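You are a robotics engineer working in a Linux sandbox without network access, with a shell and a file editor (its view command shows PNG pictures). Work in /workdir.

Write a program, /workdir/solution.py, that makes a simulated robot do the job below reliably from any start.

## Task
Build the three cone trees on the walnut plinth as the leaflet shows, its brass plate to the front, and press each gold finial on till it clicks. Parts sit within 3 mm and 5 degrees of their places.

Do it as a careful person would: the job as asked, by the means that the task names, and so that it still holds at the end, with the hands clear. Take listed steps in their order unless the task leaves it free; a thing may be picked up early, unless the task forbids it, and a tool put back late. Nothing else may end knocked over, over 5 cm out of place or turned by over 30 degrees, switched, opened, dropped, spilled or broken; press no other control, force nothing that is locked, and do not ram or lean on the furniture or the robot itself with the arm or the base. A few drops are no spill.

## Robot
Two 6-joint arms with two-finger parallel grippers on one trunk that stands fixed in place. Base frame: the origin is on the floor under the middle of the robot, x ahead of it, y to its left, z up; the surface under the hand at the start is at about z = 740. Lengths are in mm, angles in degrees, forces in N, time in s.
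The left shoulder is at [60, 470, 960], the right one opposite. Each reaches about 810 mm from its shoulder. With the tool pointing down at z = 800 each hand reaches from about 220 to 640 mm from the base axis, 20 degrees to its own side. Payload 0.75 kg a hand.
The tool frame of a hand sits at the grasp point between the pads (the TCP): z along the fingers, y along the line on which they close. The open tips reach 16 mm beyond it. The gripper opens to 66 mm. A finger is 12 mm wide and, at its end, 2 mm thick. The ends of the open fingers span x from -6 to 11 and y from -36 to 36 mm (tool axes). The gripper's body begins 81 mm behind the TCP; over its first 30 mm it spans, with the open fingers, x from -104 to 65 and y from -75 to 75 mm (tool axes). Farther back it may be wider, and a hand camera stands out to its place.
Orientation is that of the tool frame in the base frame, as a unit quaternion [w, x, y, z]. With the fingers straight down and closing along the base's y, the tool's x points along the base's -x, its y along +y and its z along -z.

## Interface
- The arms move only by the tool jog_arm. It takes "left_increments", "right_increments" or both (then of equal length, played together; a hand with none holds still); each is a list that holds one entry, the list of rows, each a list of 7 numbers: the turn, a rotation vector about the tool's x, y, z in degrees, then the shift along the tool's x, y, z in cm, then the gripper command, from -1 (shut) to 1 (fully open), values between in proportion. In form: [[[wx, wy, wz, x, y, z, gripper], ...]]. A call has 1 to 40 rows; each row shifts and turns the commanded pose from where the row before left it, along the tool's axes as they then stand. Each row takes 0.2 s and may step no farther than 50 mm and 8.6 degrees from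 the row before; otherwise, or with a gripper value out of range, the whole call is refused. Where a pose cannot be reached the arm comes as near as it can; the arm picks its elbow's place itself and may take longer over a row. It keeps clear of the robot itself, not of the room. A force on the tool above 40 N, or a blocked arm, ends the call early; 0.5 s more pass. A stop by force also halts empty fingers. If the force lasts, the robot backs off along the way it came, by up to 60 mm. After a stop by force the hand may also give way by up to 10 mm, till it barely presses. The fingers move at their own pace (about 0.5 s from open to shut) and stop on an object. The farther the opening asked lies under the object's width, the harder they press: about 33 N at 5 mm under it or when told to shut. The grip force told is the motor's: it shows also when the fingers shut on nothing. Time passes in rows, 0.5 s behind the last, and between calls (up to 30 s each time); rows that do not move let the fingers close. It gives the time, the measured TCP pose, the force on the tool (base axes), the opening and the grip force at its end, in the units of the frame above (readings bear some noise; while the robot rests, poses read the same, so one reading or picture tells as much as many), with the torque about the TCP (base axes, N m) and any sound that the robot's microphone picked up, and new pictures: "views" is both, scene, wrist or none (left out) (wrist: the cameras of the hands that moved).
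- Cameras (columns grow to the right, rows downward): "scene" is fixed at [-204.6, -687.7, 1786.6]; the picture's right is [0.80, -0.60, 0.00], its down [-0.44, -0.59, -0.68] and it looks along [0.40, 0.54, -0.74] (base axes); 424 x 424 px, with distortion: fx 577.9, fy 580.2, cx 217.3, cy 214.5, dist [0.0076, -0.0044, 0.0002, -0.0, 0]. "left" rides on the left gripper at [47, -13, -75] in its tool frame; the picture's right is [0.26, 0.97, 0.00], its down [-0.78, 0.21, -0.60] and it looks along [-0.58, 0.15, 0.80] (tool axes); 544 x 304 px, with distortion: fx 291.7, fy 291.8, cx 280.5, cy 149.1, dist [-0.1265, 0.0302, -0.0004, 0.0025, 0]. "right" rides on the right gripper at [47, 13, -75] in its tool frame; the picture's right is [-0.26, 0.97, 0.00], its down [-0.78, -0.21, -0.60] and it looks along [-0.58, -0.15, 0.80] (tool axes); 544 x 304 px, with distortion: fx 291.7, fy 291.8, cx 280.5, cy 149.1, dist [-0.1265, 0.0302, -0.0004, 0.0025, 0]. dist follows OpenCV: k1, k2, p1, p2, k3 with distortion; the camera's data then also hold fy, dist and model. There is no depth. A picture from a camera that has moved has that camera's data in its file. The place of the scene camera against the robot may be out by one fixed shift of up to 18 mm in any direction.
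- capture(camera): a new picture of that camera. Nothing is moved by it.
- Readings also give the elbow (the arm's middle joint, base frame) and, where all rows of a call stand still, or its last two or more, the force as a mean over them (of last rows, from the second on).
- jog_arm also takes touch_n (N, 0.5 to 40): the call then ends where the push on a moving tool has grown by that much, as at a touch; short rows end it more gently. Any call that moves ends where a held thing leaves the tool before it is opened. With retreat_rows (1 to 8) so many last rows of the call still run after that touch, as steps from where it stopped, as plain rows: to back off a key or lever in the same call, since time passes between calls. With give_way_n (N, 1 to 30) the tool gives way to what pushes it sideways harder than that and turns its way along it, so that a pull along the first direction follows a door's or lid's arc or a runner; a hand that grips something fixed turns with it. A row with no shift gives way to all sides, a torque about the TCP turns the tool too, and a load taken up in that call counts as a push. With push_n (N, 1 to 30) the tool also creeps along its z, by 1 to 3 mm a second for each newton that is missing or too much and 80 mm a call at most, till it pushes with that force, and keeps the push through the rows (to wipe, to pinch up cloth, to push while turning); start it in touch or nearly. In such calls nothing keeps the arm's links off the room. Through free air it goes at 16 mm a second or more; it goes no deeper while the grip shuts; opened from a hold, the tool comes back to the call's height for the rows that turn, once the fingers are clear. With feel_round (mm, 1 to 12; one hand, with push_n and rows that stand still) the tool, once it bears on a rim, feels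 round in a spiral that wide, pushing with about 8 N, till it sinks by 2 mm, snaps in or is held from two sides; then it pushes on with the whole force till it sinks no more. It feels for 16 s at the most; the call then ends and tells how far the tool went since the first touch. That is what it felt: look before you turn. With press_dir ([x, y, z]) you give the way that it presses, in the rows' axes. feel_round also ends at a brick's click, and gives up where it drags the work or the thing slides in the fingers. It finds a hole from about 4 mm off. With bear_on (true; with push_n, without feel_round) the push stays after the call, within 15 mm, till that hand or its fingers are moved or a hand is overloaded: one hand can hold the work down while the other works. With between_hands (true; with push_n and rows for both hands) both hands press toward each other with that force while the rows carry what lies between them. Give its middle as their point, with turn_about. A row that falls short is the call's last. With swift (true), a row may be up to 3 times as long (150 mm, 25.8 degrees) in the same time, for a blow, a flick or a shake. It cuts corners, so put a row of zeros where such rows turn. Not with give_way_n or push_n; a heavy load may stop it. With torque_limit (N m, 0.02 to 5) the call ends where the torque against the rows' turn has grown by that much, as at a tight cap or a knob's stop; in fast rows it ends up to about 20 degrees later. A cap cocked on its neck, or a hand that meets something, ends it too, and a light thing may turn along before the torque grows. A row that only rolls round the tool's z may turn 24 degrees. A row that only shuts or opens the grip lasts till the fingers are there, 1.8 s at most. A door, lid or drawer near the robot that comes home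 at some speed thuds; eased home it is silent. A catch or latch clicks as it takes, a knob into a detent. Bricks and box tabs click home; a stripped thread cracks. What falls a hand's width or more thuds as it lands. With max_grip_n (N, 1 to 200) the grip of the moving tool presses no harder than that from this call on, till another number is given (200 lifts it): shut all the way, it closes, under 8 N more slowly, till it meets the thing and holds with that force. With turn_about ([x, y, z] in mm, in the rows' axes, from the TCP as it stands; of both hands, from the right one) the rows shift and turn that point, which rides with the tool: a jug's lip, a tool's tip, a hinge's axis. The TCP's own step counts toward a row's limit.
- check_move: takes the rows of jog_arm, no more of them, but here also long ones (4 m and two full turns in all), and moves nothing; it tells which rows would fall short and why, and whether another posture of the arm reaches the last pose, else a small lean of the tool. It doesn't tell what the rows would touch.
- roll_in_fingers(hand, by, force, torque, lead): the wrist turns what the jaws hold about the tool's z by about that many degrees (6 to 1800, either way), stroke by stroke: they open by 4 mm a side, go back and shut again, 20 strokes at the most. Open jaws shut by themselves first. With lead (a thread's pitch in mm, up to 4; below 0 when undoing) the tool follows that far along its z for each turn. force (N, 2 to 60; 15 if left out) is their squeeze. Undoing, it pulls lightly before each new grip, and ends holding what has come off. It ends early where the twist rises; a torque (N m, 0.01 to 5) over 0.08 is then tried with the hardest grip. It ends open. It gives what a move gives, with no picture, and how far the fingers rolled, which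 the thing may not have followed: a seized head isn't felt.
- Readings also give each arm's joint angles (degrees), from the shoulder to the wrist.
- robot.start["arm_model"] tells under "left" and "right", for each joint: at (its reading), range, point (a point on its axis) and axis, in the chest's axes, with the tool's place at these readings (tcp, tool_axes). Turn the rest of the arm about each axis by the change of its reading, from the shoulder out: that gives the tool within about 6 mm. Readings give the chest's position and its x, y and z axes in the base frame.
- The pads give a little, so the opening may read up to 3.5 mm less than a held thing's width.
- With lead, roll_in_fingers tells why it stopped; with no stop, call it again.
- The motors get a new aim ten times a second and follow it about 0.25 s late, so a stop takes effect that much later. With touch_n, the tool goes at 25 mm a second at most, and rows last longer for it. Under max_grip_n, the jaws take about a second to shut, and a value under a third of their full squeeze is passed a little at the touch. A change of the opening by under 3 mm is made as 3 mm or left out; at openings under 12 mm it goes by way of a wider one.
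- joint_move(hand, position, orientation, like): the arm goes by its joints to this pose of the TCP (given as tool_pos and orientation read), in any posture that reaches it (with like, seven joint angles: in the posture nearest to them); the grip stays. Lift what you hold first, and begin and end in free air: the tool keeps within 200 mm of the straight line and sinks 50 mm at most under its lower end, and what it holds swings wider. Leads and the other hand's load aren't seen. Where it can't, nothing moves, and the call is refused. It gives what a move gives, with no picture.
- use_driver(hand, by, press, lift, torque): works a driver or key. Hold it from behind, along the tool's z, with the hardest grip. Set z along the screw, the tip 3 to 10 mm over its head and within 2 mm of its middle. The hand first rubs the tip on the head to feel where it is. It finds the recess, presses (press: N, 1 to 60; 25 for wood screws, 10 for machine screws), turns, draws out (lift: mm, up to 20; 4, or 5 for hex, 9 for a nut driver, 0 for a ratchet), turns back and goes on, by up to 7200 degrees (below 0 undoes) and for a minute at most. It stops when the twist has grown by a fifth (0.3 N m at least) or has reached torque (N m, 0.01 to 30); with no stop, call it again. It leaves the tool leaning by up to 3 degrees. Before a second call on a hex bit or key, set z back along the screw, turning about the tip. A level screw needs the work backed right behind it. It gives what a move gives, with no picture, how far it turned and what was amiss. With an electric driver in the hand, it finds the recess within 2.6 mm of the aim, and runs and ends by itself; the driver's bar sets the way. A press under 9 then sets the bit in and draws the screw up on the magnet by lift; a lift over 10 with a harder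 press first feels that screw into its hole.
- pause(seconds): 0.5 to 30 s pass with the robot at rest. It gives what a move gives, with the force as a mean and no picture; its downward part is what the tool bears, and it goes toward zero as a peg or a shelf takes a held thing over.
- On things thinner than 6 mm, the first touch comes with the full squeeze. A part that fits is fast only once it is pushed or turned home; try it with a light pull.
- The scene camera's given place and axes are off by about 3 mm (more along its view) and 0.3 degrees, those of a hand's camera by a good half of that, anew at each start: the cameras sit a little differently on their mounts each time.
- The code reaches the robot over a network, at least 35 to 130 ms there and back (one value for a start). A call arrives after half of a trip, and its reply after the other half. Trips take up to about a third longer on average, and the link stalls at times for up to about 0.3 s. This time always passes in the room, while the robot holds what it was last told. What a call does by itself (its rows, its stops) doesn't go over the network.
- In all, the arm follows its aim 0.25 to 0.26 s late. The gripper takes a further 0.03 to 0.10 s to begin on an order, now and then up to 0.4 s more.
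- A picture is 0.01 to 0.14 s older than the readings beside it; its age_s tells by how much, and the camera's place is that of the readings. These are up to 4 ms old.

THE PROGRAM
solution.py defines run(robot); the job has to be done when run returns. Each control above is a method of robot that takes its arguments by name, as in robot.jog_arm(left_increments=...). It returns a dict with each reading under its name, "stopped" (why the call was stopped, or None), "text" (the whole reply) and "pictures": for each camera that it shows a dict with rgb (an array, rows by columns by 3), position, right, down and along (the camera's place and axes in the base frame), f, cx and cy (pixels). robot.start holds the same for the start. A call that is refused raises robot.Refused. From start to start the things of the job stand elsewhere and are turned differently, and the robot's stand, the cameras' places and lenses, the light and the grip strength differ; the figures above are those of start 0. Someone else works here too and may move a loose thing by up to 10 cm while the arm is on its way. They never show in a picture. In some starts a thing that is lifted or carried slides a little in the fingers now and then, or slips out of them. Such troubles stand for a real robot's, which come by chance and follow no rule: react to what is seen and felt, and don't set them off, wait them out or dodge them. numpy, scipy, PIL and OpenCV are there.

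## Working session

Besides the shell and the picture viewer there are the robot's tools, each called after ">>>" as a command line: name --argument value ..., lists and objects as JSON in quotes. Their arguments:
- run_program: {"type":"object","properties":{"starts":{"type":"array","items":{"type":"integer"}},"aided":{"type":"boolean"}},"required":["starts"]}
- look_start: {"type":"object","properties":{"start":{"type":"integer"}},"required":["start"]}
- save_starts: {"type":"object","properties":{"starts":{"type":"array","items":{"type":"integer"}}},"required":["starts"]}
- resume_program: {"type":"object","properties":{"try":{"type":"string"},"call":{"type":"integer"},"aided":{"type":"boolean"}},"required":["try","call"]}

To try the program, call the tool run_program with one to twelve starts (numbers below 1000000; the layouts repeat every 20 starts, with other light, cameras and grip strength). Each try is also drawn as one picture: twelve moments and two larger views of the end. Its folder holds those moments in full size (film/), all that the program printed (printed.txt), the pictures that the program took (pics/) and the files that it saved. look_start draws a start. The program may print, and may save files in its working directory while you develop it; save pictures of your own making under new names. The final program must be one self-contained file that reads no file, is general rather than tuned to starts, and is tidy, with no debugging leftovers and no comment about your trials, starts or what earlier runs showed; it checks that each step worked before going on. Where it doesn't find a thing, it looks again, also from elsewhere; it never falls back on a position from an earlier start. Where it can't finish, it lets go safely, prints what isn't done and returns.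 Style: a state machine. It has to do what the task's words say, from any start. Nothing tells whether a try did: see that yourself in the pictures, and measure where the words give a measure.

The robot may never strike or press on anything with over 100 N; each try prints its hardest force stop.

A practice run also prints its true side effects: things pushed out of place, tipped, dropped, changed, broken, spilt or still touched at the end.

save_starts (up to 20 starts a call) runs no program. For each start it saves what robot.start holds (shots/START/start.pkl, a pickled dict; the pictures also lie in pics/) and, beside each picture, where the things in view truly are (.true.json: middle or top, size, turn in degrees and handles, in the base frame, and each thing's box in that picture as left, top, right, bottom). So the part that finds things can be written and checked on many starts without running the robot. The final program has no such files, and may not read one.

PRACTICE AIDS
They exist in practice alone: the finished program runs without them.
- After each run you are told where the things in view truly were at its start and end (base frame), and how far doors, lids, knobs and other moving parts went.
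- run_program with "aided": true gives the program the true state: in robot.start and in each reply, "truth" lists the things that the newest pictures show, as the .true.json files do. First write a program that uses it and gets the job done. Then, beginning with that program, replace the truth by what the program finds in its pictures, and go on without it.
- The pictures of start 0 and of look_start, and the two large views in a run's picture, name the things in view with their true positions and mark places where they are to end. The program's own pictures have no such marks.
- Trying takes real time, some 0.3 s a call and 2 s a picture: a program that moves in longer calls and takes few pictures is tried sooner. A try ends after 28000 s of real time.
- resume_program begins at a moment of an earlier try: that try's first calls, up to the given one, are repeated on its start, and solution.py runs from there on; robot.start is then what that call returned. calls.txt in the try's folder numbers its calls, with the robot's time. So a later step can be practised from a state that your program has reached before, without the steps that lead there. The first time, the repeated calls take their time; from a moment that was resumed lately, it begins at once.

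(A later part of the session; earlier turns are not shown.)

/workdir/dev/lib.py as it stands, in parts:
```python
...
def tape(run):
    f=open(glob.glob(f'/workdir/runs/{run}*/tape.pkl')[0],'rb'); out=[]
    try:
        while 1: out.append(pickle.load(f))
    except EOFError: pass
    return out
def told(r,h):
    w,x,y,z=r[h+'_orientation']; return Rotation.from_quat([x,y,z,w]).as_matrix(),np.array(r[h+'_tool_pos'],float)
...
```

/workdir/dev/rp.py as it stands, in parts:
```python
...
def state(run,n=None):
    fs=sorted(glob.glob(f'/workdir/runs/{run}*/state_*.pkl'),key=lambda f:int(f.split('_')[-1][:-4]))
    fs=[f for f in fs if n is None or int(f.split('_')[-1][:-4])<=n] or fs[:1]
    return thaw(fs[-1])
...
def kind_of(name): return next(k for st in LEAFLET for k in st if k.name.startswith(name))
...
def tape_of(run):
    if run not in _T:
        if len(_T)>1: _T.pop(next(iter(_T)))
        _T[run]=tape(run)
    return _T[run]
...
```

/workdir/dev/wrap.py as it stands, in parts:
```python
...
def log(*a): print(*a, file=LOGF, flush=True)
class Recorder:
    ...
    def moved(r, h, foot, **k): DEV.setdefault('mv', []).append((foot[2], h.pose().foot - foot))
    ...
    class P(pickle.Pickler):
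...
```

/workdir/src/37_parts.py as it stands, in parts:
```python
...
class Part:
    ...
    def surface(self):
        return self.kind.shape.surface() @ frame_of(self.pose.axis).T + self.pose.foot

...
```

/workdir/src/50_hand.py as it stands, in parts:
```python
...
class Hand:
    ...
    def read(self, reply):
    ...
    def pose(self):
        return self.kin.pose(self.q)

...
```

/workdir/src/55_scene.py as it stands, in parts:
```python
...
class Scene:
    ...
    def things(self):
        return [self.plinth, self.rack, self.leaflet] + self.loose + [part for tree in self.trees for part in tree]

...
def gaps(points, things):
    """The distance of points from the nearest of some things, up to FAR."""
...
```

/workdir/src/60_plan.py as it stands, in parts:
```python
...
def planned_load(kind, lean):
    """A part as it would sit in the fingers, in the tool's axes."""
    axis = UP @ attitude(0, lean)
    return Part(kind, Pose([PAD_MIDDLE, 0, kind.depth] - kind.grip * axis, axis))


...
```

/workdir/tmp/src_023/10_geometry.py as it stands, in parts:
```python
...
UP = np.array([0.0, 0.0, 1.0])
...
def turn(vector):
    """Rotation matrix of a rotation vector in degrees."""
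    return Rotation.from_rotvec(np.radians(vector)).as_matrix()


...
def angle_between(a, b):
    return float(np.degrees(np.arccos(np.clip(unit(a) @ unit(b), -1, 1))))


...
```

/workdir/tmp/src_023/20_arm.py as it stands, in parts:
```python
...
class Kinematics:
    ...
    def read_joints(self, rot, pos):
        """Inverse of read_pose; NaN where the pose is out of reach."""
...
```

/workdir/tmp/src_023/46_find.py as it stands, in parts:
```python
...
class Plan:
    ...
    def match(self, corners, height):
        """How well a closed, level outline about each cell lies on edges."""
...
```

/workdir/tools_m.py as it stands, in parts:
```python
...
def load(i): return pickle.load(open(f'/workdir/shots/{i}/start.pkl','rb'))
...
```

View /workdir/tmp/a.png

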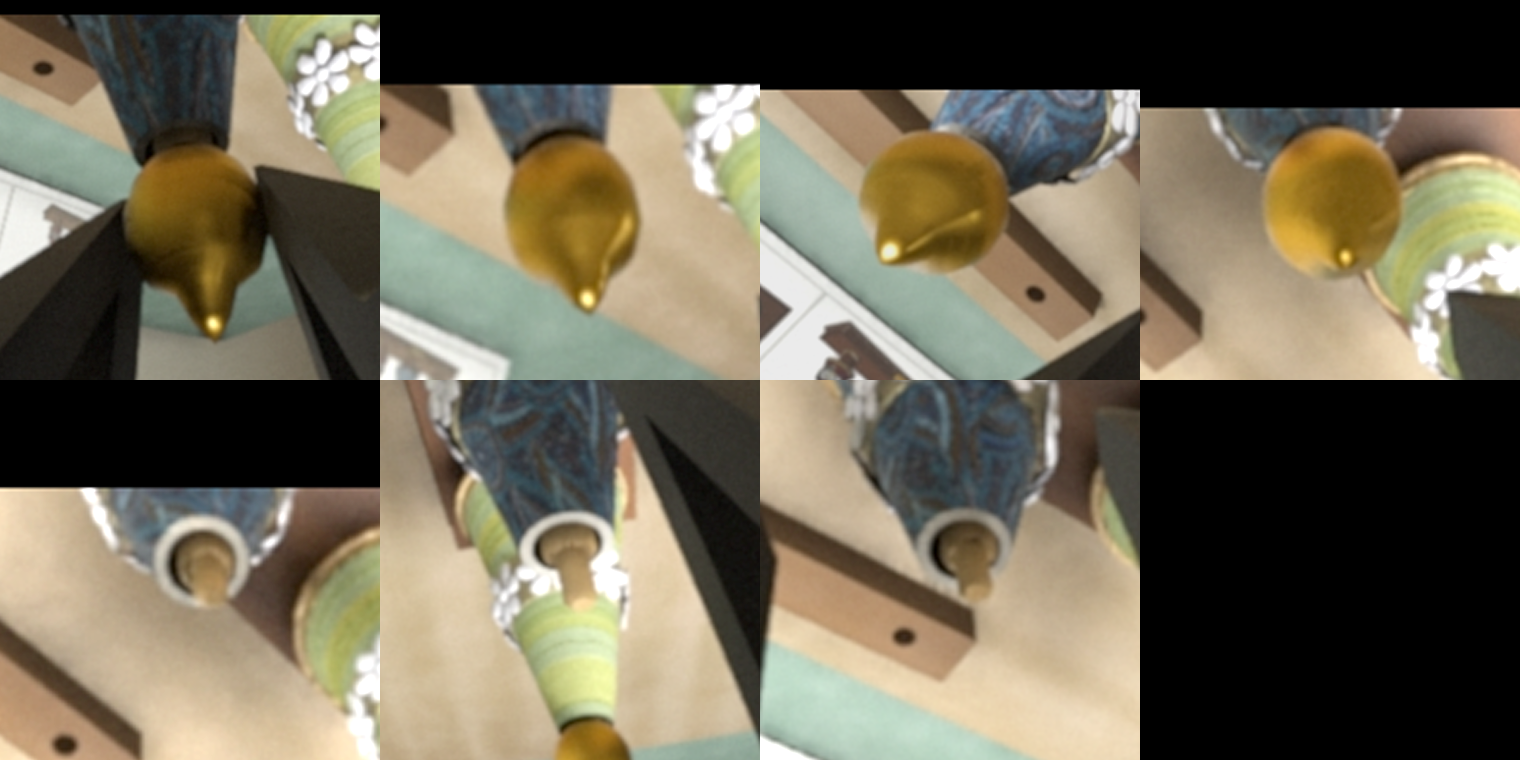

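```bash
cd /workdir && for r in 024_start43 024_start52 024_start48 024_start56 024_start50 024_start51; do echo "## $r"; awk '/== .*cone/{f=1} /== .*collar/{f=0} f' runs/$r/log.txt | grep -E "==|grip|held|TROUBLE|!!|\] (mate|carry)" | grep -v "not found" | cut -c1-150 | head -24; done
```

```text
## 024_start43
   == right paisley cone [ 584.1 -283.4  745.9] tilt 0 -> 1 None lean 35 q [ 26.5  31.8  92.3 -38.8  34.3  61.8]
   grip [2.2 0.  7.3] lean 34.9 open 31.4 y off 0.1
[529 t644 c27] carry
   held 530 [1.6 0.  7.1] lean 34.6 side 0.1 sup 0.77 open 31.4 mid [ 584.7 -284.3  850.8] T[577.0, -285.0, 851.0] 0
[530 t644 c27] mate
   held 532 [ 1.6 -0.   7.1] lean 34.4 side 0.1 sup 0.81 open 31.4 mid [ 459.6   -9.5 1017.5] T[454.0, -12.0, 1017.0] 1
   == right brocade cone [ 370.2 -279.8  746. ] tilt 0 -> 0 None lean 10 q [ 31.3  14.5 124.8  -0.1  32.   -2. ]
   grip [1.7 0.  6.3] lean 9.7 open 31.4 y off -0.0
[575 t696 c28] carry
   held 576 [1.7 0.3 6.4] lean 9.7 side 0.1 sup 0.68 open 31.4 mid [ 370.3 -279.4  831.5] T[363.0, -281.0, 832.0] 0
[576 t696 c28] mate
   held 578 [1.6 0.2 6.4] lean 9.6 side 0.2 sup 0.70 open 31.4 mid [ 463.2 -115.7  954.1] T[457.0, -117.0, 954.0] 1
   == right striped cone [ 461.  -263.5  745.6] tilt 0 -> 2 None lean 45 q [ 43.9  41.7  83.4 -40.4  81.8 126.4]
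   grip [2.7 0.  8.1] lean 44.6 open 30.3 y off 0.1
[615 t744 c29] carry
   held 616 [2.6 0.3 8.1] lean 44.3 side 0.1 sup 0.71 open 30.3 mid [ 462.  -265.5  843.1] T[456.0, -265.0, 843.0] 0
[616 t744 c29] mate
      !! 617 stopped in row 32 (right hand): the held thing left the tool; the commanded pose is now the measured one ['heard: thud']
   TROUBLE 617 the right arm stopped early: stopped in row 32 (right hand): the held thing left the tool; the commanded pose is now the measured one
## 024_start52
   == right paisley cone [ 471.8 -262.5  745.8] tilt 0 -> 1 None lean 25 q [ 20.3  20.1 109.1  26.9  33.5 -64.4]
   grip [2.2 0.  7.3] lean 24.8 open 31.2 y off -1.3
[626 t766 c33] carry
   held 627 [2.3 0.5 7.2] lean 25.1 side 0.4 sup 0.73 open 31.2 mid [ 468.  -260.4  850.3] T[471.0, -264.0, 850.0] 0
[627 t766 c33] mate
   held 629 [1.8 0.4 7.5] lean 24.4 side 0.5 sup 0.83 open 31.2 mid [ 352.3  -11.1 1015.6] T[355.0, -15.0, 1016.0] 2
   == right brocade cone [ 236.9 -263.1  745.8] tilt 0 -> 0 None lean 10 q [ 55.8   4.2 141.3 -18.2  28.8  66.3]
   grip [1.6 0.  7.1] lean 9.1 open 31.5 y off 0.9
[672 t819 c34] carry
   held 673 [1.5 0.3 6.7] lean 9.3 side -0.3 sup 0.71 open 31.5 mid [ 236.4 -266.6  831. ] T[238.0, -269.0, 831.0] 0
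[673 t819 c34] mate
   held 675 [1.2 0.2 7.1] lean 9.1 side -0.2 sup 0.71 open 31.5 mid [ 351.5 -114.7  956.6] T[354.0, -118.0, 957.0] 1
   == right striped cone [ 351.8 -263.2  745.9] tilt 0 -> 2 None lean 35 q [ 54.3  21.6 116.4 -42.2  58.  127.4]
   grip [3.1 0.  7.6] lean 35.0 open 31.5 y off 0.7
[710 t865 c35] carry
   held 711 [2.6 0.4 7.3] lean 34.9 side -0.6 sup 0.88 open 31.5 mid [ 354.  -263.8  840.8] T[355.0, -265.0, 840.0] 0
[711 t865 c35] mate
      !! 712 stopped in row 20 (right hand): the held thing left the tool; the commanded pose is now the measured one ['heard: thud']
   TROUBLE 712 the right arm stopped early: stopped in row 20 (right hand): the held thing left the tool; the commanded pose is now the measured one
## 024_start48
   == right paisley cone [ 471.3 -269.6  746.1] tilt 0 -> 1 None lean 25 q [ 19.8  20.  109.2  28.8  33.3 -60.9]
   grip [3.1 0.  8.8] lean 24.9 open 30.6 y off 0.4
[520 t657 c30] carry
   held 521 [2.5 0.5 8.8] lean 24.7 side -0.2 sup 0.73 open 30.4 mid [ 469.7 -267.5  851.1] T[473.0, -265.0, 851.0] 0
[521 t657 c30] mate
   held 523 [2.5 0.5 8.7] lean 24.6 side -0.2 sup 0.75 open 30.4 mid [ 354.9  -14.9 1015.9] T[356.0, -13.0, 1016.0] 1
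   == right brocade cone [ 255.2 -254.9  745.6] tilt 0 -> 0 None lean 10 q [ 43.1   7.4 136.7  16.   30.1 -69.4]
   grip [3.2 0.  7.8] lean 9.2 open 31.0 y off -0.6
[564 t706 c32] carry
   held 565 [3.5 0.6 7.4] lean 9.6 side 0.2 sup 0.78 open 31.0 mid [ 252.1 -254.6  830.7] T[257.0, -252.0, 831.0] 1
[565 t706 c32] mate
   held 567 [3.  0.5 7.8] lean 9.3 side 0.4 sup 0.72 open 31.0 mid [ 355.6 -119.1  954.4] T[357.0, -117.0, 955.0] 1
   == right striped cone [ 355.2 -249.   745.6] tilt 0 -> 2 None lean 35 q [  19.7   22.7  114.3   41.1   56.9 -126.3]
   grip [1.7 0.  6.6] lean 34.7 open 31.9 y off -0.7
[601 t750 c32] carry
   held 602 [1.2 0.7 6.2] lean 34.7 side 0.3 sup 0.83 open 31.9 mid [ 351.9 -248.8  842.1] T[357.0, -246.0, 841.0] 0
[602 t750 c32] mate
   held 604 [1.2 0.7 6.2] lean 34.9 side 0.3 sup 0.81 open 31.7 mid [354.2  93.1 981. ] T[355.0, 95.0, 981.0] 2
## 024_start56
   == right paisley cone [ 477.3 -211.7  746.1] tilt 0 -> 1 None lean 35 q [ 21.6  24.3 106.2  47.   35.7 -85.3]
   grip [1.7 0.  6.5] lean 34.9 open 31.9 y off 0.2
[484 t613 c28] carry
   held 485 [1.4 0.5 6.6] lean 34.5 side 0.3 sup 0.84 open 31.9 mid [ 478.  -208.   851.6] T[475.0, -214.0, 851.0] 0
[485 t613 c28] mate
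   held 487 [1.4 0.5 6.6] lean 34.5 side 0.4 sup 0.85 open 31.9 mid [ 355.9   38.  1014.4] T[355.0, 34.0, 1014.0] 1
   == right brocade cone [ 279.7 -214.3  746. ] tilt 0 -> 0 None lean 10 q [ 46.4  12.2 129.1   8.4  31.9 -41.6]
   grip [3.2 0.  6.9] lean 9.5 open 31.3 y off 0.1
[528 t664 c29] carry
   held 529 [3.2 0.3 6.9] lean 9.7 side -0.3 sup 0.74 open 31.3 mid [ 278.5 -212.1  831.2] T[277.0, -215.0, 831.0] 0
[529 t664 c29] mate
   held 531 [3.  0.2 7.2] lean 9.5 side -0.2 sup 0.75 open 31.3 mid [358.6 -65.8 955.6] T[357.0, -69.0, 955.0] 1
   == left brocade cone [356.6 -63.9 812.3] tilt 0 -> 0 None lean 35 q [ 60.2  36.4  78.4   9.1  30.8 -19.2]
   grip [1.  0.  5.4] lean 34.8 open 32.1 y off -0.1
[574 t719 c30] carry
   held 575 [0.9 0.4 7.1] lean 35.7 side 0.9 sup 0.70 open 32.1 mid [356.9 -65.8 959.2] T[355.0, -68.0, 959.0] 1
   held 577 [0.8 0.5 7.2] lean 35.7 side 0.9 sup 0.75 open 32.1 mid [ 311.5 -105.2  902.2] T[309.0, -107.0, 901.0] 7
   held 579 [0.8 0.5 7.2] lean 35.5 side 0.9 sup 0.68 open 31.9 mid [290.2 -82.  928.1] T[289.0, -84.0, 928.0] 6
[579 t726 c30] mate
   held 581 [0.9 0.5 7.2] lean 35.7 side 1.0 sup 0.73 open 31.9 mid [356.8 -63.1 958.6] T[355.0, -65.0, 958.0] 1
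   == right striped cone [ 369.5 -196.3  745.8] tilt 0 -> 2 None lean 45 q [  23.3   36.9   93.1   38.9   78.9 -135.4]
   grip [0.2 0.  6.6] lean 44.7 open 32.3 y off 0.2
[618 t781 c31] carry
   held 619 [-1.6 -0.1  7.4] lean 46.7 side -0.4 sup 0.67 open 32.3 mid [ 366.3 -195.7  841. ] T[367.0, -199.0, 840.0] 0
## 024_start50
   == right paisley cone [ 522.3 -213.5  746.2] tilt 0 -> 1 None lean 35 q [ 22.1  28.4  98.9  39.9  31.1 -67.7]
   TROUBLE 592 the paisley cone is no longer where it was
   == right paisley cone [ 471.1 -247.8  746.1] tilt 0 -> 1 None lean 35 q [ 17.9  21.7 110.7  47.9  35.5 -88.2]
   grip [2.2 0.  6.7] lean 35.0 open 33.0 y off 0.3
[654 t967 c63] carry
   held 655 [1.2 0.  6.1] lean 34.8 side 0.1 sup 0.81 open 33.0 mid [ 471.9 -245.8  852.8] T[473.0, -249.0, 852.0] 0
[655 t967 c63] mate
   held 657 [ 0.5 -0.1  6.9] lean 35.0 side 0.1 sup 0.81 open 33.0 mid [ 405.8   39.8 1013.5] T[408.0, 38.0, 1013.0] 1
   == right brocade cone [ 287.9 -213.8  746.1] tilt 0 -> 0 None lean 10 q [ 46.2  13.  127.6   7.9  31.1 -39.6]
   grip [2.5 0.  6.4] lean 9.0 open 31.7 y off -0.4
[699 t1024 c64] carry
   held 700 [2.3 0.1 5.9] lean 9.8 side -0.0 sup 0.68 open 31.7 mid [ 287.5 -212.8  831.5] T[289.0, -214.0, 831.0] 0
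[700 t1024 c64] mate
   held 702 [ 2.  -0.1  6.2] lean 9.6 side 0.3 sup 0.78 open 31.7 mid [404.3 -61.7 956.1] T[406.0, -64.0, 955.0] 0
   == right striped cone [ 402.4 -213.2  746.1] tilt 0 -> 2 None lean 45 q [  20.7   40.8   85.7   35.4   82.1 -131.4]
   grip [2.6 0.  6.3] lean 45.3 open 31.4 y off -1.0
[738 t1076 c65] carry
   held 739 [ 2.6 -0.1  6.3] lean 47.0 side -0.0 sup 0.72 open 31.4 mid [ 401.4 -213.9  840.4] T[403.0, -216.0, 840.0] 0
[739 t1076 c65] mate
   held 741 [ 2.  -0.1  6. ] lean 46.9 side 0.0 sup 0.73 open 31.4 mid [403.5 141.9 980.7] T[406.0, 140.0, 979.0] 1
## 024_start51
   == left brocade cone [ 242.5 -165.3  746.1] tilt 0 -> 0 None lean 35 q [ 69.6  52.2  61.8  22.3  35.2 -32.2]
   grip [1.5 0.  6.7] lean 34.9 open 32.3 y off 1.0
[494 t612 c28] carry
   held 495 [1.6 0.2 6.6] lean 36.2 side -0.2 sup 0.65 open 32.3 mid [ 241.4 -163.6  830.4] T[239.0, -164.0, 830.0] 0
[495 t612 c28] mate
   held 497 [1.4 0.2 6.5] lean 34.9 side -0.3 sup 0.75 open 32.3 mid [360.2 -20.7 962.8] T[357.0, -20.0, 962.0] 2
   == right paisley cone [ 460.  -152.9  745.9] tilt 0 -> 1 None lean 35 q [ 45.5  24.4 105.6 -42.9  28.4  74.1]
   grip [4.1 0.  7.6] lean 35.1 open 30.9 y off 0.5
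[535 t665 c29] carry
   held 536 [ 3.1 -0.1  7.2] lean 34.5 side 0.2 sup 0.78 open 30.9 mid [ 463.1 -155.   848.4] T[458.0, -154.0, 848.0] 0
[536 t665 c29] mate
   held 538 [ 2.5 -0.2  7.9] lean 34.3 side 0.2 sup 0.82 open 30.9 mid [ 355.7   84.7 1019.3] T[352.0, 85.0, 1018.0] 1
   == left striped cone [ 357.9 -165.7  745.9] tilt 0 -> 2 None lean 35 q [64.9 60.3 41.7 -2.4 43.9  8.7]
   grip [-0.   0.   5.5] lean 34.6 open 33.0 y off -1.3
[579 t723 c30] carry
   held 580 [-0.4  0.5  5.2] lean 34.2 side 0.3 sup 0.77 open 33.0 mid [ 361.1 -165.1  840.8] T[357.0, -164.0, 841.0] 0
[580 t723 c30] mate
   held 582 [-0.2  0.5  5.3] lean 35.0 side 0.4 sup 0.75 open 33.0 mid [359.9 196.3 994.2] T[355.0, 197.0, 994.0] 1
```

```bash
cd /workdir && cat > tmp/x.py <<'EOF'
exec(open('/workdir/dev/rp.py').read())
for run,n,lean in (('024_start43',617,44.3),('024_start52',712,34.9),('024_start48',603,34.7)):
    T=tape(run); S=state(run,n); kin=S['hands'][1].kin; sc=S['scene']
    kind=kind_of('striped'); load=planned_load(kind,lean)
    name,a,r=T[n]; rows=np.array(a['right_increments'][0])
    k=n-1
    while 'right_tool_pos' not in T[k][2]: k-=1
    R,p=told(T[k][2],'right'); things=[t for t in sc.things() if not (isinstance(t,Part) and t.kind is kind)]
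    print(run,len(rows),r['t']-T[k][2]['t'],r['stopped'],r['right_force'],r['right_opening'])
    for i,row in enumerate(rows):
        p=p+R@row[3:6]*10; R=R@turn(row[:3]); q=kin.read_joints(R,p)
        Rt,pt=kin.pose(q); P=Part(kind,load.pose.moved(Rt,pt))
        if i%2==1: print(i+1,q.round(),P.pose.foot.round(),'tilt %.0f'%angle_between(P.pose.axis,UP),'gap %.0f'%gaps(P.surface(),things).min(),'step %.0f %.1f'%(np.linalg.norm(row[3:6])*10,np.linalg.norm(row[:3])),'up in tool',(UP@Rt).round(2))
    print('end',kin.read_joints(*told(r,'right')).round())
EOF
python3 tmp/x.py; grep -n "left the tool" runs/023_*/log.txt | cut -c1-200
```

```text
024_start43 35 8.299999999999955 stopped in row 32 (right hand): the held thing left the tool; the commanded pose is now the measured one [-5.2, -7.6, -3.5] 0.0
2 [ 44.  36.  81. -38.  87. 116.] [ 454. -252.  800.] tilt 4 gap 30 step 8 3.6 up in tool [-0.67 -0.06 -0.74]
4 [ 45.  35.  77. -34.  88. 103.] [ 440. -229.  814.] tilt 12 gap 30 step 14 6.3 up in tool [-0.59 -0.16 -0.79]
6 [ 46.  35.  73. -30.  89.  90.] [ 425. -206.  832.] tilt 19 gap 30 step 14 6.3 up in tool [-0.49 -0.24 -0.84]
8 [ 47.  34.  69. -26.  90.  77.] [ 411. -186.  851.] tilt 26 gap 30 step 14 6.3 up in tool [-0.39 -0.28 -0.88]
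10 [ 48.  34.  66. -22.  91.  64.] [ 398. -169.  871.] tilt 31 gap 29 step 14 6.3 up in tool [-0.29 -0.29 -0.91]
12 [ 49.  33.  62. -18.  92.  52.] [ 386. -154.  892.] tilt 35 gap 30 step 14 6.3 up in tool [-0.2  -0.27 -0.94]
14 [ 49.  33.  59. -14.  94.  40.] [ 377. -141.  912.] tilt 38 gap 30 step 14 6.3 up in tool [-0.13 -0.22 -0.97]
16 [ 50.  32.  55. -11.  95.  28.] [ 369. -129.  932.] tilt 40 gap 30 step 14 6.3 up in tool [-0.1  -0.17 -0.98]
18 [51. 32. 52. -7. 96. 17.] [ 362. -118.  952.] tilt 40 gap 30 step 14 6.3 up in tool [-0.08 -0.11 -0.99]
20 [52. 31. 49. -4. 97.  6.] [ 357. -108.  971.] tilt 39 gap 30 step 14 6.3 up in tool [-0.1  -0.06 -0.99]
22 [52. 31. 46. -1. 98. -5.] [352. -97. 990.] tilt 37 gap 30 step 14 6.3 up in tool [-0.13 -0.02 -0.99]
24 [ 53.  30.  43.   3.  99. -16.] [ 348.  -86. 1009.] tilt 34 gap 30 step 14 6.3 up in tool [-0.18  0.   -0.98]
26 [ 54.  30.  40.   6.  99. -26.] [ 346.  -73. 1026.] tilt 30 gap 30 step 12 6.0 up in tool [-0.24  0.   -0.97]
28 [ 53.  35.  39.   7.  93. -26.] [368. -41. 988.] tilt 27 gap 30 step 25 1.6 up in tool [-0.29  0.01 -0.96]
30 [ 52.  41.  37.  11.  79. -26.] [403.  17. 955.] tilt 17 gap 30 step 32 5.2 up in tool [-0.45  0.01 -0.89]
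32 [ 51.  47.  35.  14.  66. -27.] [441.  70. 926.] tilt 7 gap 0 step 27 5.0 up in tool [-0.6   0.01 -0.8 ]
34 [ 50.  50.  33.  16.  59. -27.] [462.  96. 912.] tilt 2 gap 24 step 12 2.4 up in tool [-0.68  0.01 -0.74]
end [ 52.  43.  34.  12.  73. -26.]
024_start52 24 5.7999999999999545 stopped in row 20 (right hand): the held thing left the tool; the commanded pose is now the measured one [1.4, 1.1, 1.9] 0.0
2 [ 53.  15. 112. -39.  62. 114.] [ 367. -244.  799.] tilt 2 gap 30 step 14 3.5 up in tool [-0.54  0.01 -0.84]
4 [ 52.  15. 106. -37.  58. 101.] [ 390. -210.  822.] tilt 5 gap 30 step 25 6.2 up in tool [-0.51  0.03 -0.86]
6 [ 51.  14. 101. -36.  55.  87.] [ 417. -177.  854.] tilt 6 gap 30 step 26 6.2 up in tool [-0.51  0.07 -0.86]
8 [ 50.  14.  95. -35.  51.  73.] [ 446. -149.  893.] tilt 6 gap 30 step 26 6.2 up in tool [-0.56  0.1  -0.83]
10 [ 49.  13.  89. -33.  48.  59.] [ 474. -127.  936.] tilt 7 gap 30 step 27 6.2 up in tool [-0.63  0.09 -0.77]
12 [ 48.  13.  84. -32.  45.  45.] [ 503. -110.  985.] tilt 11 gap 30 step 27 6.2 up in tool [-0.72  0.05 -0.69]
14 [ 49.  17.  78. -29.  45.  33.] [507. -79. 988.] tilt 12 gap 30 step 36 5.7 up in tool [-0.72 -0.03 -0.69]
16 [ 53.  23.  70. -22.  48.  24.] [476. -26. 969.] tilt 8 gap 30 step 31 4.8 up in tool [-0.67 -0.04 -0.74]
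18 [ 57.  28.  63. -16.  52.  16.] [437.  22. 950.] tilt 4 gap 30 step 31 4.9 up in tool [-0.62 -0.04 -0.78]
20 [61. 33. 56. -9. 55.  8.] [393.  65. 932.] tilt 2 gap 19 step 31 5.1 up in tool [-0.57 -0.03 -0.82]
22 [63. 37. 52. -5. 57.  2.] [360.  92. 919.] tilt 2 gap 19 step 18 2.9 up in tool [-0.55 -0.01 -0.84]
24 [64. 38. 50. -4. 58.  1.] [350.  99. 916.] tilt 2 gap 23 step 0 0.0 up in tool [-0.54 -0.01 -0.84]
end [ 59.  30.  58. -12.  54.  11.]
024_start48 25 5.7999999999999545 None [-7.1, -15.2, -3.8] 31.7
2 [  21.   16.  111.   36.   62. -111.] [ 362. -249.  798.] tilt 4 gap 30 step 9 3.6 up in tool [-0.52  0.04 -0.85]
4 [ 24.  15. 106.  30.  62. -93.] [ 378. -247.  819.] tilt 10 gap 30 step 16 6.3 up in tool [-0.44  0.09 -0.89]
6 [ 27.  14. 101.  24.  62. -74.] [ 394. -241.  845.] tilt 14 gap 30 step 17 6.3 up in tool [-0.37  0.09 -0.93]
8 [ 29.  13.  96.  19.  62. -56.] [ 408. -230.  873.] tilt 16 gap 30 step 18 6.3 up in tool [-0.32  0.06 -0.94]
10 [ 32.  12.  91.  13.  62. -39.] [ 421. -217.  904.] tilt 16 gap 30 step 18 6.3 up in tool [-0.32  0.03 -0.95]
12 [ 34.  11.  87.   8.  62. -22.] [ 432. -200.  936.] tilt 14 gap 30 step 19 6.3 up in tool [-0.36  0.   -0.93]
14 [38. 14. 82.  4. 61. -9.] [ 440. -170.  942.] tilt 12 gap 30 step 24 2.1 up in tool [-0.38  0.01 -0.92]
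16 [44. 19. 75.  3. 60. -6.] [ 436. -106.  939.] tilt 10 gap 30 step 32 2.0 up in tool [-0.42  0.   -0.91]
18 [50. 25. 68.  2. 59. -3.] [421. -43. 935.] tilt 7 gap 30 step 32 2.0 up in tool [-0.46  0.   -0.89]
20 [56. 30. 61.  0. 58.  1.] [398.  16. 929.] tilt 5 gap 14 step 32 1.9 up in tool [-0.5   0.01 -0.87]
22 [61. 34. 55. -1. 57.  4.] [369.  68. 922.] tilt 3 gap 3 step 27 1.6 up in tool [-0.53  0.01 -0.85]
24 [63. 37. 52. -1. 56.  5.] [351.  93. 919.] tilt 2 gap 24 step 12 0.7 up in tool [-0.55  0.02 -0.84]
end [64. 36. 51. -4. 57.  6.]
runs/023_start41/log.txt:403:      !! 721 stopped in row 3 (left hand): the held thing left the tool; the commanded pose is now the measured one []
runs/023_start41/log.txt:404:   TROUBLE 721 the left arm stopped early: stopped in row 3 (left hand): the held thing left the tool; the commanded pose is now the measured one
runs/023_start45/log.txt:425:      !! 712 stopped in row 11 (right hand): the held thing left the tool; the commanded pose is now the measured one ['heard: thud']
runs/023_start45/log.txt:426:   TROUBLE 712 the right arm stopped early: stopped in row 11 (right hand): the held thing left the tool; the commanded pose is now the measured one
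```

```bash
cd /workdir && cat dev/slides.py; cat > dev/slides2.py <<'EOF'
import re,glob,sys
for f in sorted(sum((glob.glob(f'/workdir/runs/{r}*/log.txt') for r in sys.argv[1:]),[])):
    out=[]; name=None; k=0
    for l in open(f):
        m=re.match(r'\s+== (\w+) (.*?) \[',l)
        if m: name=m[2]; last=None
        m=re.match(r'\s+grip \[(.*?)\] lean (\S+)',l)
        if m: k+=1; first=True; last=None
        m=re.match(r'\s+held (\d+) \[(.*?)\] lean (\S+) side (\S+) sup (\S+) open (\S+)',l)
        if m:
            p=[float(x) for x in m[2].split()]+[float(m[3])]
            if last and (abs(p[0]-last[0])+abs(p[2]-last[2])>1.6 or abs(p[3]-last[3])>2.5): out.append('%d:%s@%s(%.1f,%.1f,%.0f°)'%(k,name.split()[-1],m[1],p[0]-last[0],p[2]-last[2],p[3]-last[3]))
            last=p
        if 'TROUBLE' in l and 'left the tool' in l and 'press' not in name: out.append('%d:DROP %s'%(k,name))
    print(f.split('/')[-2],k,' '.join(out[:14]))
EOF
python3 dev/slides2.py 022 023 024
```

```text
import sys,re,glob,numpy as np
for f in sorted(glob.glob(f'/workdir/runs/{sys.argv[1]}*/log.txt')):
    last=None; out=[]
    for l in open(f):
        m=re.match(r'   == (\w)\w+ (.*?) \[',l)
        if m: nm=m[2]
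        m=re.match(r'   (grip|held) (\d*) ?\[(.*?)\] lean (\S+)',l)
        if m:
            v=np.array([*map(float,m[3].split()),float(m[4])])
            if m[1]=='held' and (np.linalg.norm((v-last)[:3])>(3.6 if first else 2.5) or abs(v-last)[3]>2.5): out.append(f'{nm}@{m[2]}{"^" if first else ""}{np.round(v-last,1)[[0,2,3]]}')
            first=m[1]=='grip'; last=v
    print(f.split('/')[-2],' '.join(out))
022_start23 3 2:rod@106(0.2,0.7,-3°) 2:rod@108(-0.5,-1.4,2°)
022_start27 5 
022_start29 10 7:disc@323(0.8,-1.5,0°) 7:disc@325(-0.6,1.2,-0°)
023_start41 19 14:cone@649(0.7,1.1,-0°) 16:DROP collar 17:collar@787(-1.6,1.1,-4°) 18:collar@819(2.4,1.8,-0°)
023_start42 15 3:rod@150(0.2,-1.5,0°) 13:cone@688(-0.8,1.0,-0°) 15:collar@767(3.6,-6.2,3°) 15:collar@773(-3.6,5.4,-1°)
023_start44 20 14:collar@730(2.6,-0.9,5°) 14:collar@734(-4.6,7.1,-5°) 18:finial@920(-0.3,0.1,4°)
023_start45 12 1:rod@66(1.0,2.6,-3°) 4:spool@260(-1.0,-0.6,6°) 4:spool@286(0.5,0.9,-3°) 12:DROP brocade cone
023_start47 14 1:rod@68(0.6,-1.3,-1°) 2:rod@102(-0.4,0.3,-3°) 10:cone@487(-1.1,1.2,-0°) 11:cone@523(-1.3,1.4,-1°)
023_start49 13 11:cone@579(-1.2,1.1,1°) 13:collar@662(-1.3,5.5,-3°)
024_start43 12 9:disc@478(-0.4,0.1,3°) 12:DROP striped cone
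024_start48 19 18:finial@853(-2.0,5.0,11°) 18:finial@861(2.1,-5.4,-13°) 18:finial@868(0.0,-0.4,4°) 18:finial@870(0.4,3.2,-28°) 18:finial@872(-0.1,-3.3,24°)
024_start50 19 10:disc@549(-0.4,-0.1,3°)
024_start51 16 15:collar@743(1.9,0.7,-2°) 15:collar@770(0.3,-3.8,10°) 15:collar@821(11.1,4.0,29°) 15:collar@846(-2.2,-0.6,-0°) 15:collar@848(-8.5,-4.3,-28°) 15:collar@874(-1.1,-0.7,1°) 16:collar@942(-2.9,-4.9,7°) 16:collar@977(1.8,-4.2,9°) 16:collar@1022(0.9,-1.4,1°)
024_start52 14 6:spool@254(1.3,1.3,-1°) 14:DROP striped cone
024_start56 17 16:collar@738(-1.9,2.5,0°)
```

```bash
cd /workdir && cat > tmp/x.py <<'EOF'
exec(open('/workdir/dev/rp.py').read())
for run,h,a,b in (('024_start43','right',526,560),('024_start43','right',572,600),('024_start43','right',612,618),('024_start52','right',707,713),('023_start45','right',700,713),('023_start41','left',712,722),('024_start48','right',598,630)):
    T=tape_of(run)
    print(run,' '.join('%.1f/%.1f'%(T[n][2][h+'_opening'],T[n][2][h+'_grasp_force']) for n in range(a,b) if h+'_opening' in T[n][2]))
print(T[603][2]['text'])
print(tape_of('024_start43')[617][2]['text'])
EOF
python3 tmp/x.py
```

```text
024_start43 51.4/0.0 51.4/0.0 31.4/9.2 31.4/9.8 31.4/9.7 31.4/9.6 31.4/9.7 31.4/9.5 31.4/10.0 31.4/10.0 31.4/9.7 31.4/10.0 31.4/10.0 31.4/9.6 31.4/10.0 31.4/9.6 31.4/9.3 31.4/9.5 31.4/9.9 31.4/10.0 31.4/9.9 31.4/9.3 31.4/10.0 31.4/10.0 31.4/9.5 31.4/9.9 31.4/10.4 31.8/11.2 31.8/10.5 31.8/11.0 31.8/10.8 31.8/10.8
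024_start43 51.8/0.1 51.8/0.1 31.4/9.5 31.4/10.2 31.4/9.3 31.4/9.5 31.4/9.9 31.4/9.6 31.4/9.6 31.4/9.7 31.4/10.2 31.4/9.2 31.4/9.9 31.4/9.9 31.4/10.1 31.4/9.8 31.4/9.9 31.4/10.1 31.4/9.7 31.4/10.0 31.4/9.9 31.4/10.2 31.4/9.4 31.4/10.3 31.4/10.2 31.4/10.5
024_start43 52.5/0.1 52.5/0.1 30.3/9.8 30.3/10.2 0.0/25.9
024_start52 51.5/0.0 51.5/0.0 31.5/10.2 31.5/9.6 0.0/10.5
023_start45 31.7/9.5 31.7/9.9 31.7/9.5 31.7/10.1 31.7/10.1 31.7/10.1 31.7/9.8 5.7/0.1
023_start41 65.8/0.0 65.8/0.1 65.8/0.3 65.5/0.1 65.5/0.1 65.5/0.2 50.4/10.0 51.0/0.0 23.4/0.0
024_start48 51.9/0.1 51.9/0.1 31.9/11.4 31.9/11.7 31.7/11.1 31.7/10.9 31.7/12.1 31.7/11.3 31.7/11.3 31.7/11.3 31.7/10.5 31.7/11.6 31.7/11.2 31.7/11.3 31.7/11.6 31.7/11.4 31.7/10.9 31.7/11.2 31.7/11.2 31.7/11.2 31.7/11.4 31.7/11.1 31.7/11.4 31.7/11.0 31.7/11.2 31.7/11.3 31.7/11.6 31.7/10.8 51.7/0.1 51.7/0.1
t: 755.8
left_tool_pos: [274.6, 489.8, 1069.3]
left_orientation: [-0.002, -0.008, 0.999, 0.041]
left_force: [5.5, 0.2, 1.6]
left_torque: [-0.03, -0.11, -0.02]
left_opening: 42.5
left_grasp_force: 0.1
left_joint angles: [-0.9, -27.2, 0.0, 114.4, -4.7, 93.0, -0.3]
left_elbow: [-24.0, 469.0, 1254.1]
right_tool_pos: [352.0, 100.3, 1016.5]
right_orientation: [0.266, -0.468, 0.83, 0.148]
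right_force: [-7.1, -15.2, -3.8]
right_torque: [0.03, 0.09, 0.04]
right_opening: 31.7
right_grasp_force: 11.1
right_joint angles: [63.8, 36.4, 0.0, 51.1, -3.6, 57.4, 5.9]
right_elbow: [160.1, -267.0, 1166.0]
right joints allow a turn about the tool's z of: [170.0, -180.0]
chest position: [-0.0, 0.1, 960.0]
chest axes: [[1.0, 0.0, 0.0], [0.0, 1.0, 0.0], [0.0, 0.0, 1.0]]
t: 752.5
left_tool_pos: [275.8, 479.5, 1069.6]
left_orientation: [-0.007, 0.012, 1.0, -0.004]
left_force: [1.3, -0.8, 0.3]
left_torque: [0.02, 0.0, 0.03]
left_opening: 41.8
left_grasp_force: 0.0
left_joint angles: [-2.9, -26.5, 0.0, 113.8, 0.4, 93.6, -4.2]
left_elbow: [-21.1, 465.9, 1254.9]
right_tool_pos: [421.6, 57.2, 1039.0]
right_orientation: [0.226, -0.604, 0.748, 0.16]
right_force: [-5.2, -7.6, -3.5]
right_torque: [0.22, -0.07, -0.01]
right_opening: 0.0
right_grasp_force: 25.9
right_joint angles: [51.9, 43.0, 0.0, 33.6, 12.1, 73.6, -26.3]
right_elbow: [213.2, -274.8, 1139.1]
right joints allow a turn about the tool's z of: [200.0, -140.0]
chest position: [0.1, 0.0, 959.9]
chest axes: [[1.0, 0.0, 0.0], [0.0, 1.0, 0.0], [0.0, 0.0, 1.0]]
heard: thud
stopped in row 32 (right hand): the held thing left the tool; the commanded pose is now the measured one
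```

```bash
cd /workdir && awk '/== .*collar/{f=1} f' runs/024_start51/log.txt | grep -v "  go " | cut -c1-260 | head -75
```

```text
   == left collar [475.8 541.  744.3] tilt 13 -> 0 None lean 25 q [ -7.1  29.  112.8 -16.2  29.8  80.9]
[607 t752 c31] sight
   fit measured d [ 0.3  0.  -0.8] foot [359.7 -16.7 811.8] tilt 0.4 sup 0.72 T[455.0, 435.0, 756.0] 0
   fit tenon_in d [ 1.4 -0.3 -0. ] foot [361.4 -17.5 893.1] tilt 0.1 sup 0.55 T[455.0, 435.0, 756.0] 0
[611 t760 c32] approach
   fit approach d [-0.1  0.8  0.1] foot [475.6 541.9 744.3] tilt 12.9 sup 0.55 T[471.0, 545.0, 755.0] 12
[614 t767 c32] grasp
   grip [2.  0.  7.1] lean 24.5 open 51.3 y off -0.5
[620 t775 c32] carry
   held 621 [ 1.9 -0.1  6.9] lean 23.2 side -1.0 sup 0.61 open 51.3 mid [475.5 544.  797.4] T[471.0, 545.0, 799.0] 11
[621 t775 c32] mate
   held 623 [ 2.  -0.1  6.9] lean 23.0 side -1.7 sup 0.84 open 51.3 mid [359.6 -14.7 917.8] T[357.0, -15.0, 919.0] 2
      sink 634 True 789:(0.6 -0.4 -1.7) 909:(0.3 0.4 0.1) 901:(0.9 -0.6 1.0) 894:(0.5 -0.3 -0.3) 886:(0.6 -0.4 0.6) 879:(-0.3 0.7 -1.0) 871:(0.8 -0.6 -0.2) 863:(1.0 -0.5 0.8) 856:(0.4 -0.1 -0.2) 848:(0.7 0.2 -0.4) 840:(0.0 0.7 0.8) 835:(-1.3 -0.0 -1.0)
      sink 638 False 831:(-0.4 -0.1 0.3) 829:(0.6 -1.1 3.2) 826:(1.1 -2.3 5.9) 824:(1.9 -3.3 8.1)
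[638 t795 c32] release
   fit see_placed d [-0.4 -0.2  0.6] foot [359.5 -16.5 830.7] tilt 0.3 sup 0.75 T[356.0, -16.0, 843.0] 0
   book 0 collar True
[642 t800 c32] choose
   == left collar [458.9 433.6 745.8] tilt 0 -> 2 None lean 25 q [ 15.2  27.7 119.2 -44.5  32.3 106.7]
[642 t800 c32] sight
   fit measured d [-1.9  0.1  0.8] foot [357.9 194.5 812.5] tilt 0.8 sup 0.49 T[356.0, -16.0, 843.0] 0
   fit tenon_in d [1.5 0.3 0.1] foot [358.1 194.4 913.9] tilt 0.1 sup 0.34 T[356.0, -16.0, 843.0] 0
[646 t809 c33] approach
   fit approach d [ 0.7  0.4 -0.1] foot [459.6 434.  745.8] tilt 0.3 sup 0.59 T[455.0, 435.0, 756.0] 0
[649 t814 c33] grasp
   grip [3.3 0.  8.5] lean 25.1 open 51.0 y off 0.2
[655 t822 c33] carry
   held 656 [3.5 0.4 8.5] lean 25.2 side 0.0 sup 0.71 open 51.0 mid [458.5 435.9 801.1] T[455.0, 437.0, 802.0] 1
[656 t822 c33] mate
   held 658 [3.5 0.4 8.4] lean 25.2 side 0.0 sup 0.75 open 51.0 mid [356.5 197.4 949. ] T[354.0, 197.0, 949.0] 1
      sink 668 True 791:(-0.7 2.1 0.5) 930:(-2.9 1.7 -3.2) 919:(-1.0 1.1 -1.5) 911:(-0.7 0.9 -0.2) 903:(-0.3 0.9 0.0) 895:(-0.1 0.1 0.2) 887:(0.1 -0.3 0.1) 879:(0.7 0.6 0.9) 872:(0.8 -0.0 -0.3) 864:(0.5 -0.3 0.4) 857:(-0.1 0.5 0.2)
      sink 674 False 854:(0.3 0.2 0.4) 852:(-0.1 -0.1 0.3) 849:(0.4 -0.7 2.8) 847:(1.9 -0.8 5.4) 846:(2.6 -1.5 6.2) 844:(2.5 -1.8 7.9)
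[674 t841 c33] release
   fit see_placed d [0. 0. 0.] foot [358.4 194.1 850.9] tilt 0.0 sup 0.00 T[356.0, 193.0, 863.0] 0
   TROUBLE 678 the collar is not on its tree
[678 t845 c33] recover
[680 t848 c33] survey
   stock 4 [('colla', 258, 493, 746, 0), ('finia', 268, -280, 746, 0), ('finia', 358, -280, 746, 0), ('finia', 452, -280, 757, 90)] holes [358.8 -15.5 774.1 358.6  89.  774.8 358.7 193.9 774.9]
   fit see_placed d [-1.  -0.3  3.2] foot [355.9  86.3 874.1] tilt 2.7 sup 0.31 T[356.0, -16.0, 843.0] 0
   book 1 collar True
[727 t924 c41] choose
   == left collar [258.2 492.9 745.9] tilt 0 -> 2 None lean 35 q [ 15.7  22.7 138.8 -28.3  50.9 163.5]
[727 t924 c41] sight
   fit measured d [ 2.5 -0.9 -0. ] foot [361.7 193.9 812.5] tilt 1.5 sup 0.56 T[356.0, 193.0, 863.0] 0
   fit tenon_in d [ 0.9  0.4 -0.2] foot [360.1 193.6 913.6] tilt 0.2 sup 0.46 T[356.0, 193.0, 863.0] 0
[731 t936 c41] approach
   fit approach d [ 0.8 -0.2 -0.1] foot [259.1 492.7 745.8] tilt 0.4 sup 0.65 T[254.0, 494.0, 756.0] 0
[734 t943 c41] grasp
   grip [1.  0.  9.5] lean 35.3 open 50.0 y off 1.9
[740 t952 c41] carry
   held 741 [ 1.2 -0.2  9.6] lean 36.0 side 0.4 sup 0.50 open 50.0 mid [263.  492.5 800.2] T[258.0, 494.0, 801.0] 1
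[741 t952 c41] mate
   held 743 [ 3.1 -0.3 10.3] lean 34.4 side -2.0 sup 0.49 open 49.0 mid [358.1 195.3 946.2] T[357.0, 194.0, 946.0] 6
      sink 760 False 791:(2.5 -1.4 -0.3) 930:(-2.0 -0.1 -4.1) 918:(0.1 -0.0 -2.8) 910:(-0.2 -0.4 -2.0) 902:(-1.2 -0.0 -0.5) 894:(-0.7 0.0 -1.0) 886:(0.3 0.5 -0.2) 878:(0.9 -0.4 -0.7) 870:(1.0 -2.5 3.5) 865:(2.8 -2.5 6.5) 864:(1.6 -2.8 7.4) 863:(0.5 -2.7 7.5) 8
   TROUBLE 760 the collar did not go all the way down
[760 t975 c41] recover
[769 t985 c42] carry
   held 770 [ 3.4 -0.5  6.5] lean 44.1 side -1.5 sup 0.56 open 49.3 mid [357.8 193.3 954.1] T[361.0, 193.0, 952.0] 8
[770 t985 c42] sight
   held 772 [ 3.6 -0.4  6.3] lean 44.5 side -1.3 sup 0.51 open 49.3 mid [406.6 225.7 898.9] T[398.0, 222.0, 895.0] 23
   held 774 [ 3.4 -0.5  6.6] lean 44.2 side -1.7 sup 0.47 open 49.3 mid [317.5 210.4 943.5] T[309.0, 207.0, 939.0] 35
   fit measured d [-2.3  3.4 -1. ] foot [357.7 197.6 811.5] tilt 0.8 sup 0.62 T[353.0, 198.0, 862.0] 0
   fit tenon_in d [-0.4  0.2  0.2] foot [356.4 196.8 913. ] tilt 0.1 sup 0.44 T[353.0, 198.0, 862.0] 0
[774 t994 c42] mate
   held 776 [ 3.6 -1.1  6.6] lean 44.4 side -1.7 sup 0.54 open 49.3 mid [354.6 195.7 947.7] T[347.0, 191.0, 947.0] 2
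      sink 790 False 877:(-4.7 5.3 -4.1) 886:(-2.0 1.8 -3.7) 895:(-0.6 2.4 -2.7) 905:(-1.2 0.9 -1.7) 914:(-0.5 0.6 -1.5) 923:(-0.1 0.0 -0.0) 933:(-0.6 0.4 -0.3) 942:(0.1 0.1 -0.5) 929:(0.0 -0.5 0.3) 922:(0.1 0.1 -0.2) 914:(0.1 0.4 0.5) 906:(-0.3 -0.4 0.6) 899:
   TROUBLE 790 the collar did not go all the way down
[790 t1011 c42] recover
[798 t1020 c42] survey
   held 801 [ 3.1 -0.4  6.4] lean 45.1 side -1.0 sup 0.33 open 49.6 mid [ 269.6  451.7 1045.5] T[270.0, 452.0, 1039.0] 56
   held 803 [ 3.  -0.3  6.6] lean 45.0 side -1.1 sup 0.37 open 49.6 mid [ 312.2  310.4 1059.8] T[312.0, 310.0, 1053.0] 65
   held 805 [ 3.  -0.5  6.5] lean 45.3 side -1.2 sup 0.36 open 49.6 mid [ 493.2  128.5 1006.5] T[492.0, 134.0, 1000.0] 53
   held 807 [ 3.  -0.3  6.5] lean 45.3 side -1.1 sup 0.41 open 49.6 mid [ 211.5  151.  1053.6] T[212.0, 149.0, 1047.0] 58
   held 809 [ 2.8 -0.3  7.3] lean 44.7 side -1.2 sup 0.37 open 49.6 mid [ 260.4  128.2 1065.1] T[261.0, 125.0, 1061.0] 39
   held 811 [ 3.  -0.4  6.5] lean 45.3 side -1.3 sup 0.36 open 49.6 mid [ 333.5  205.9 1070.8] T[333.0, 202.0, 1064.0] 53
```

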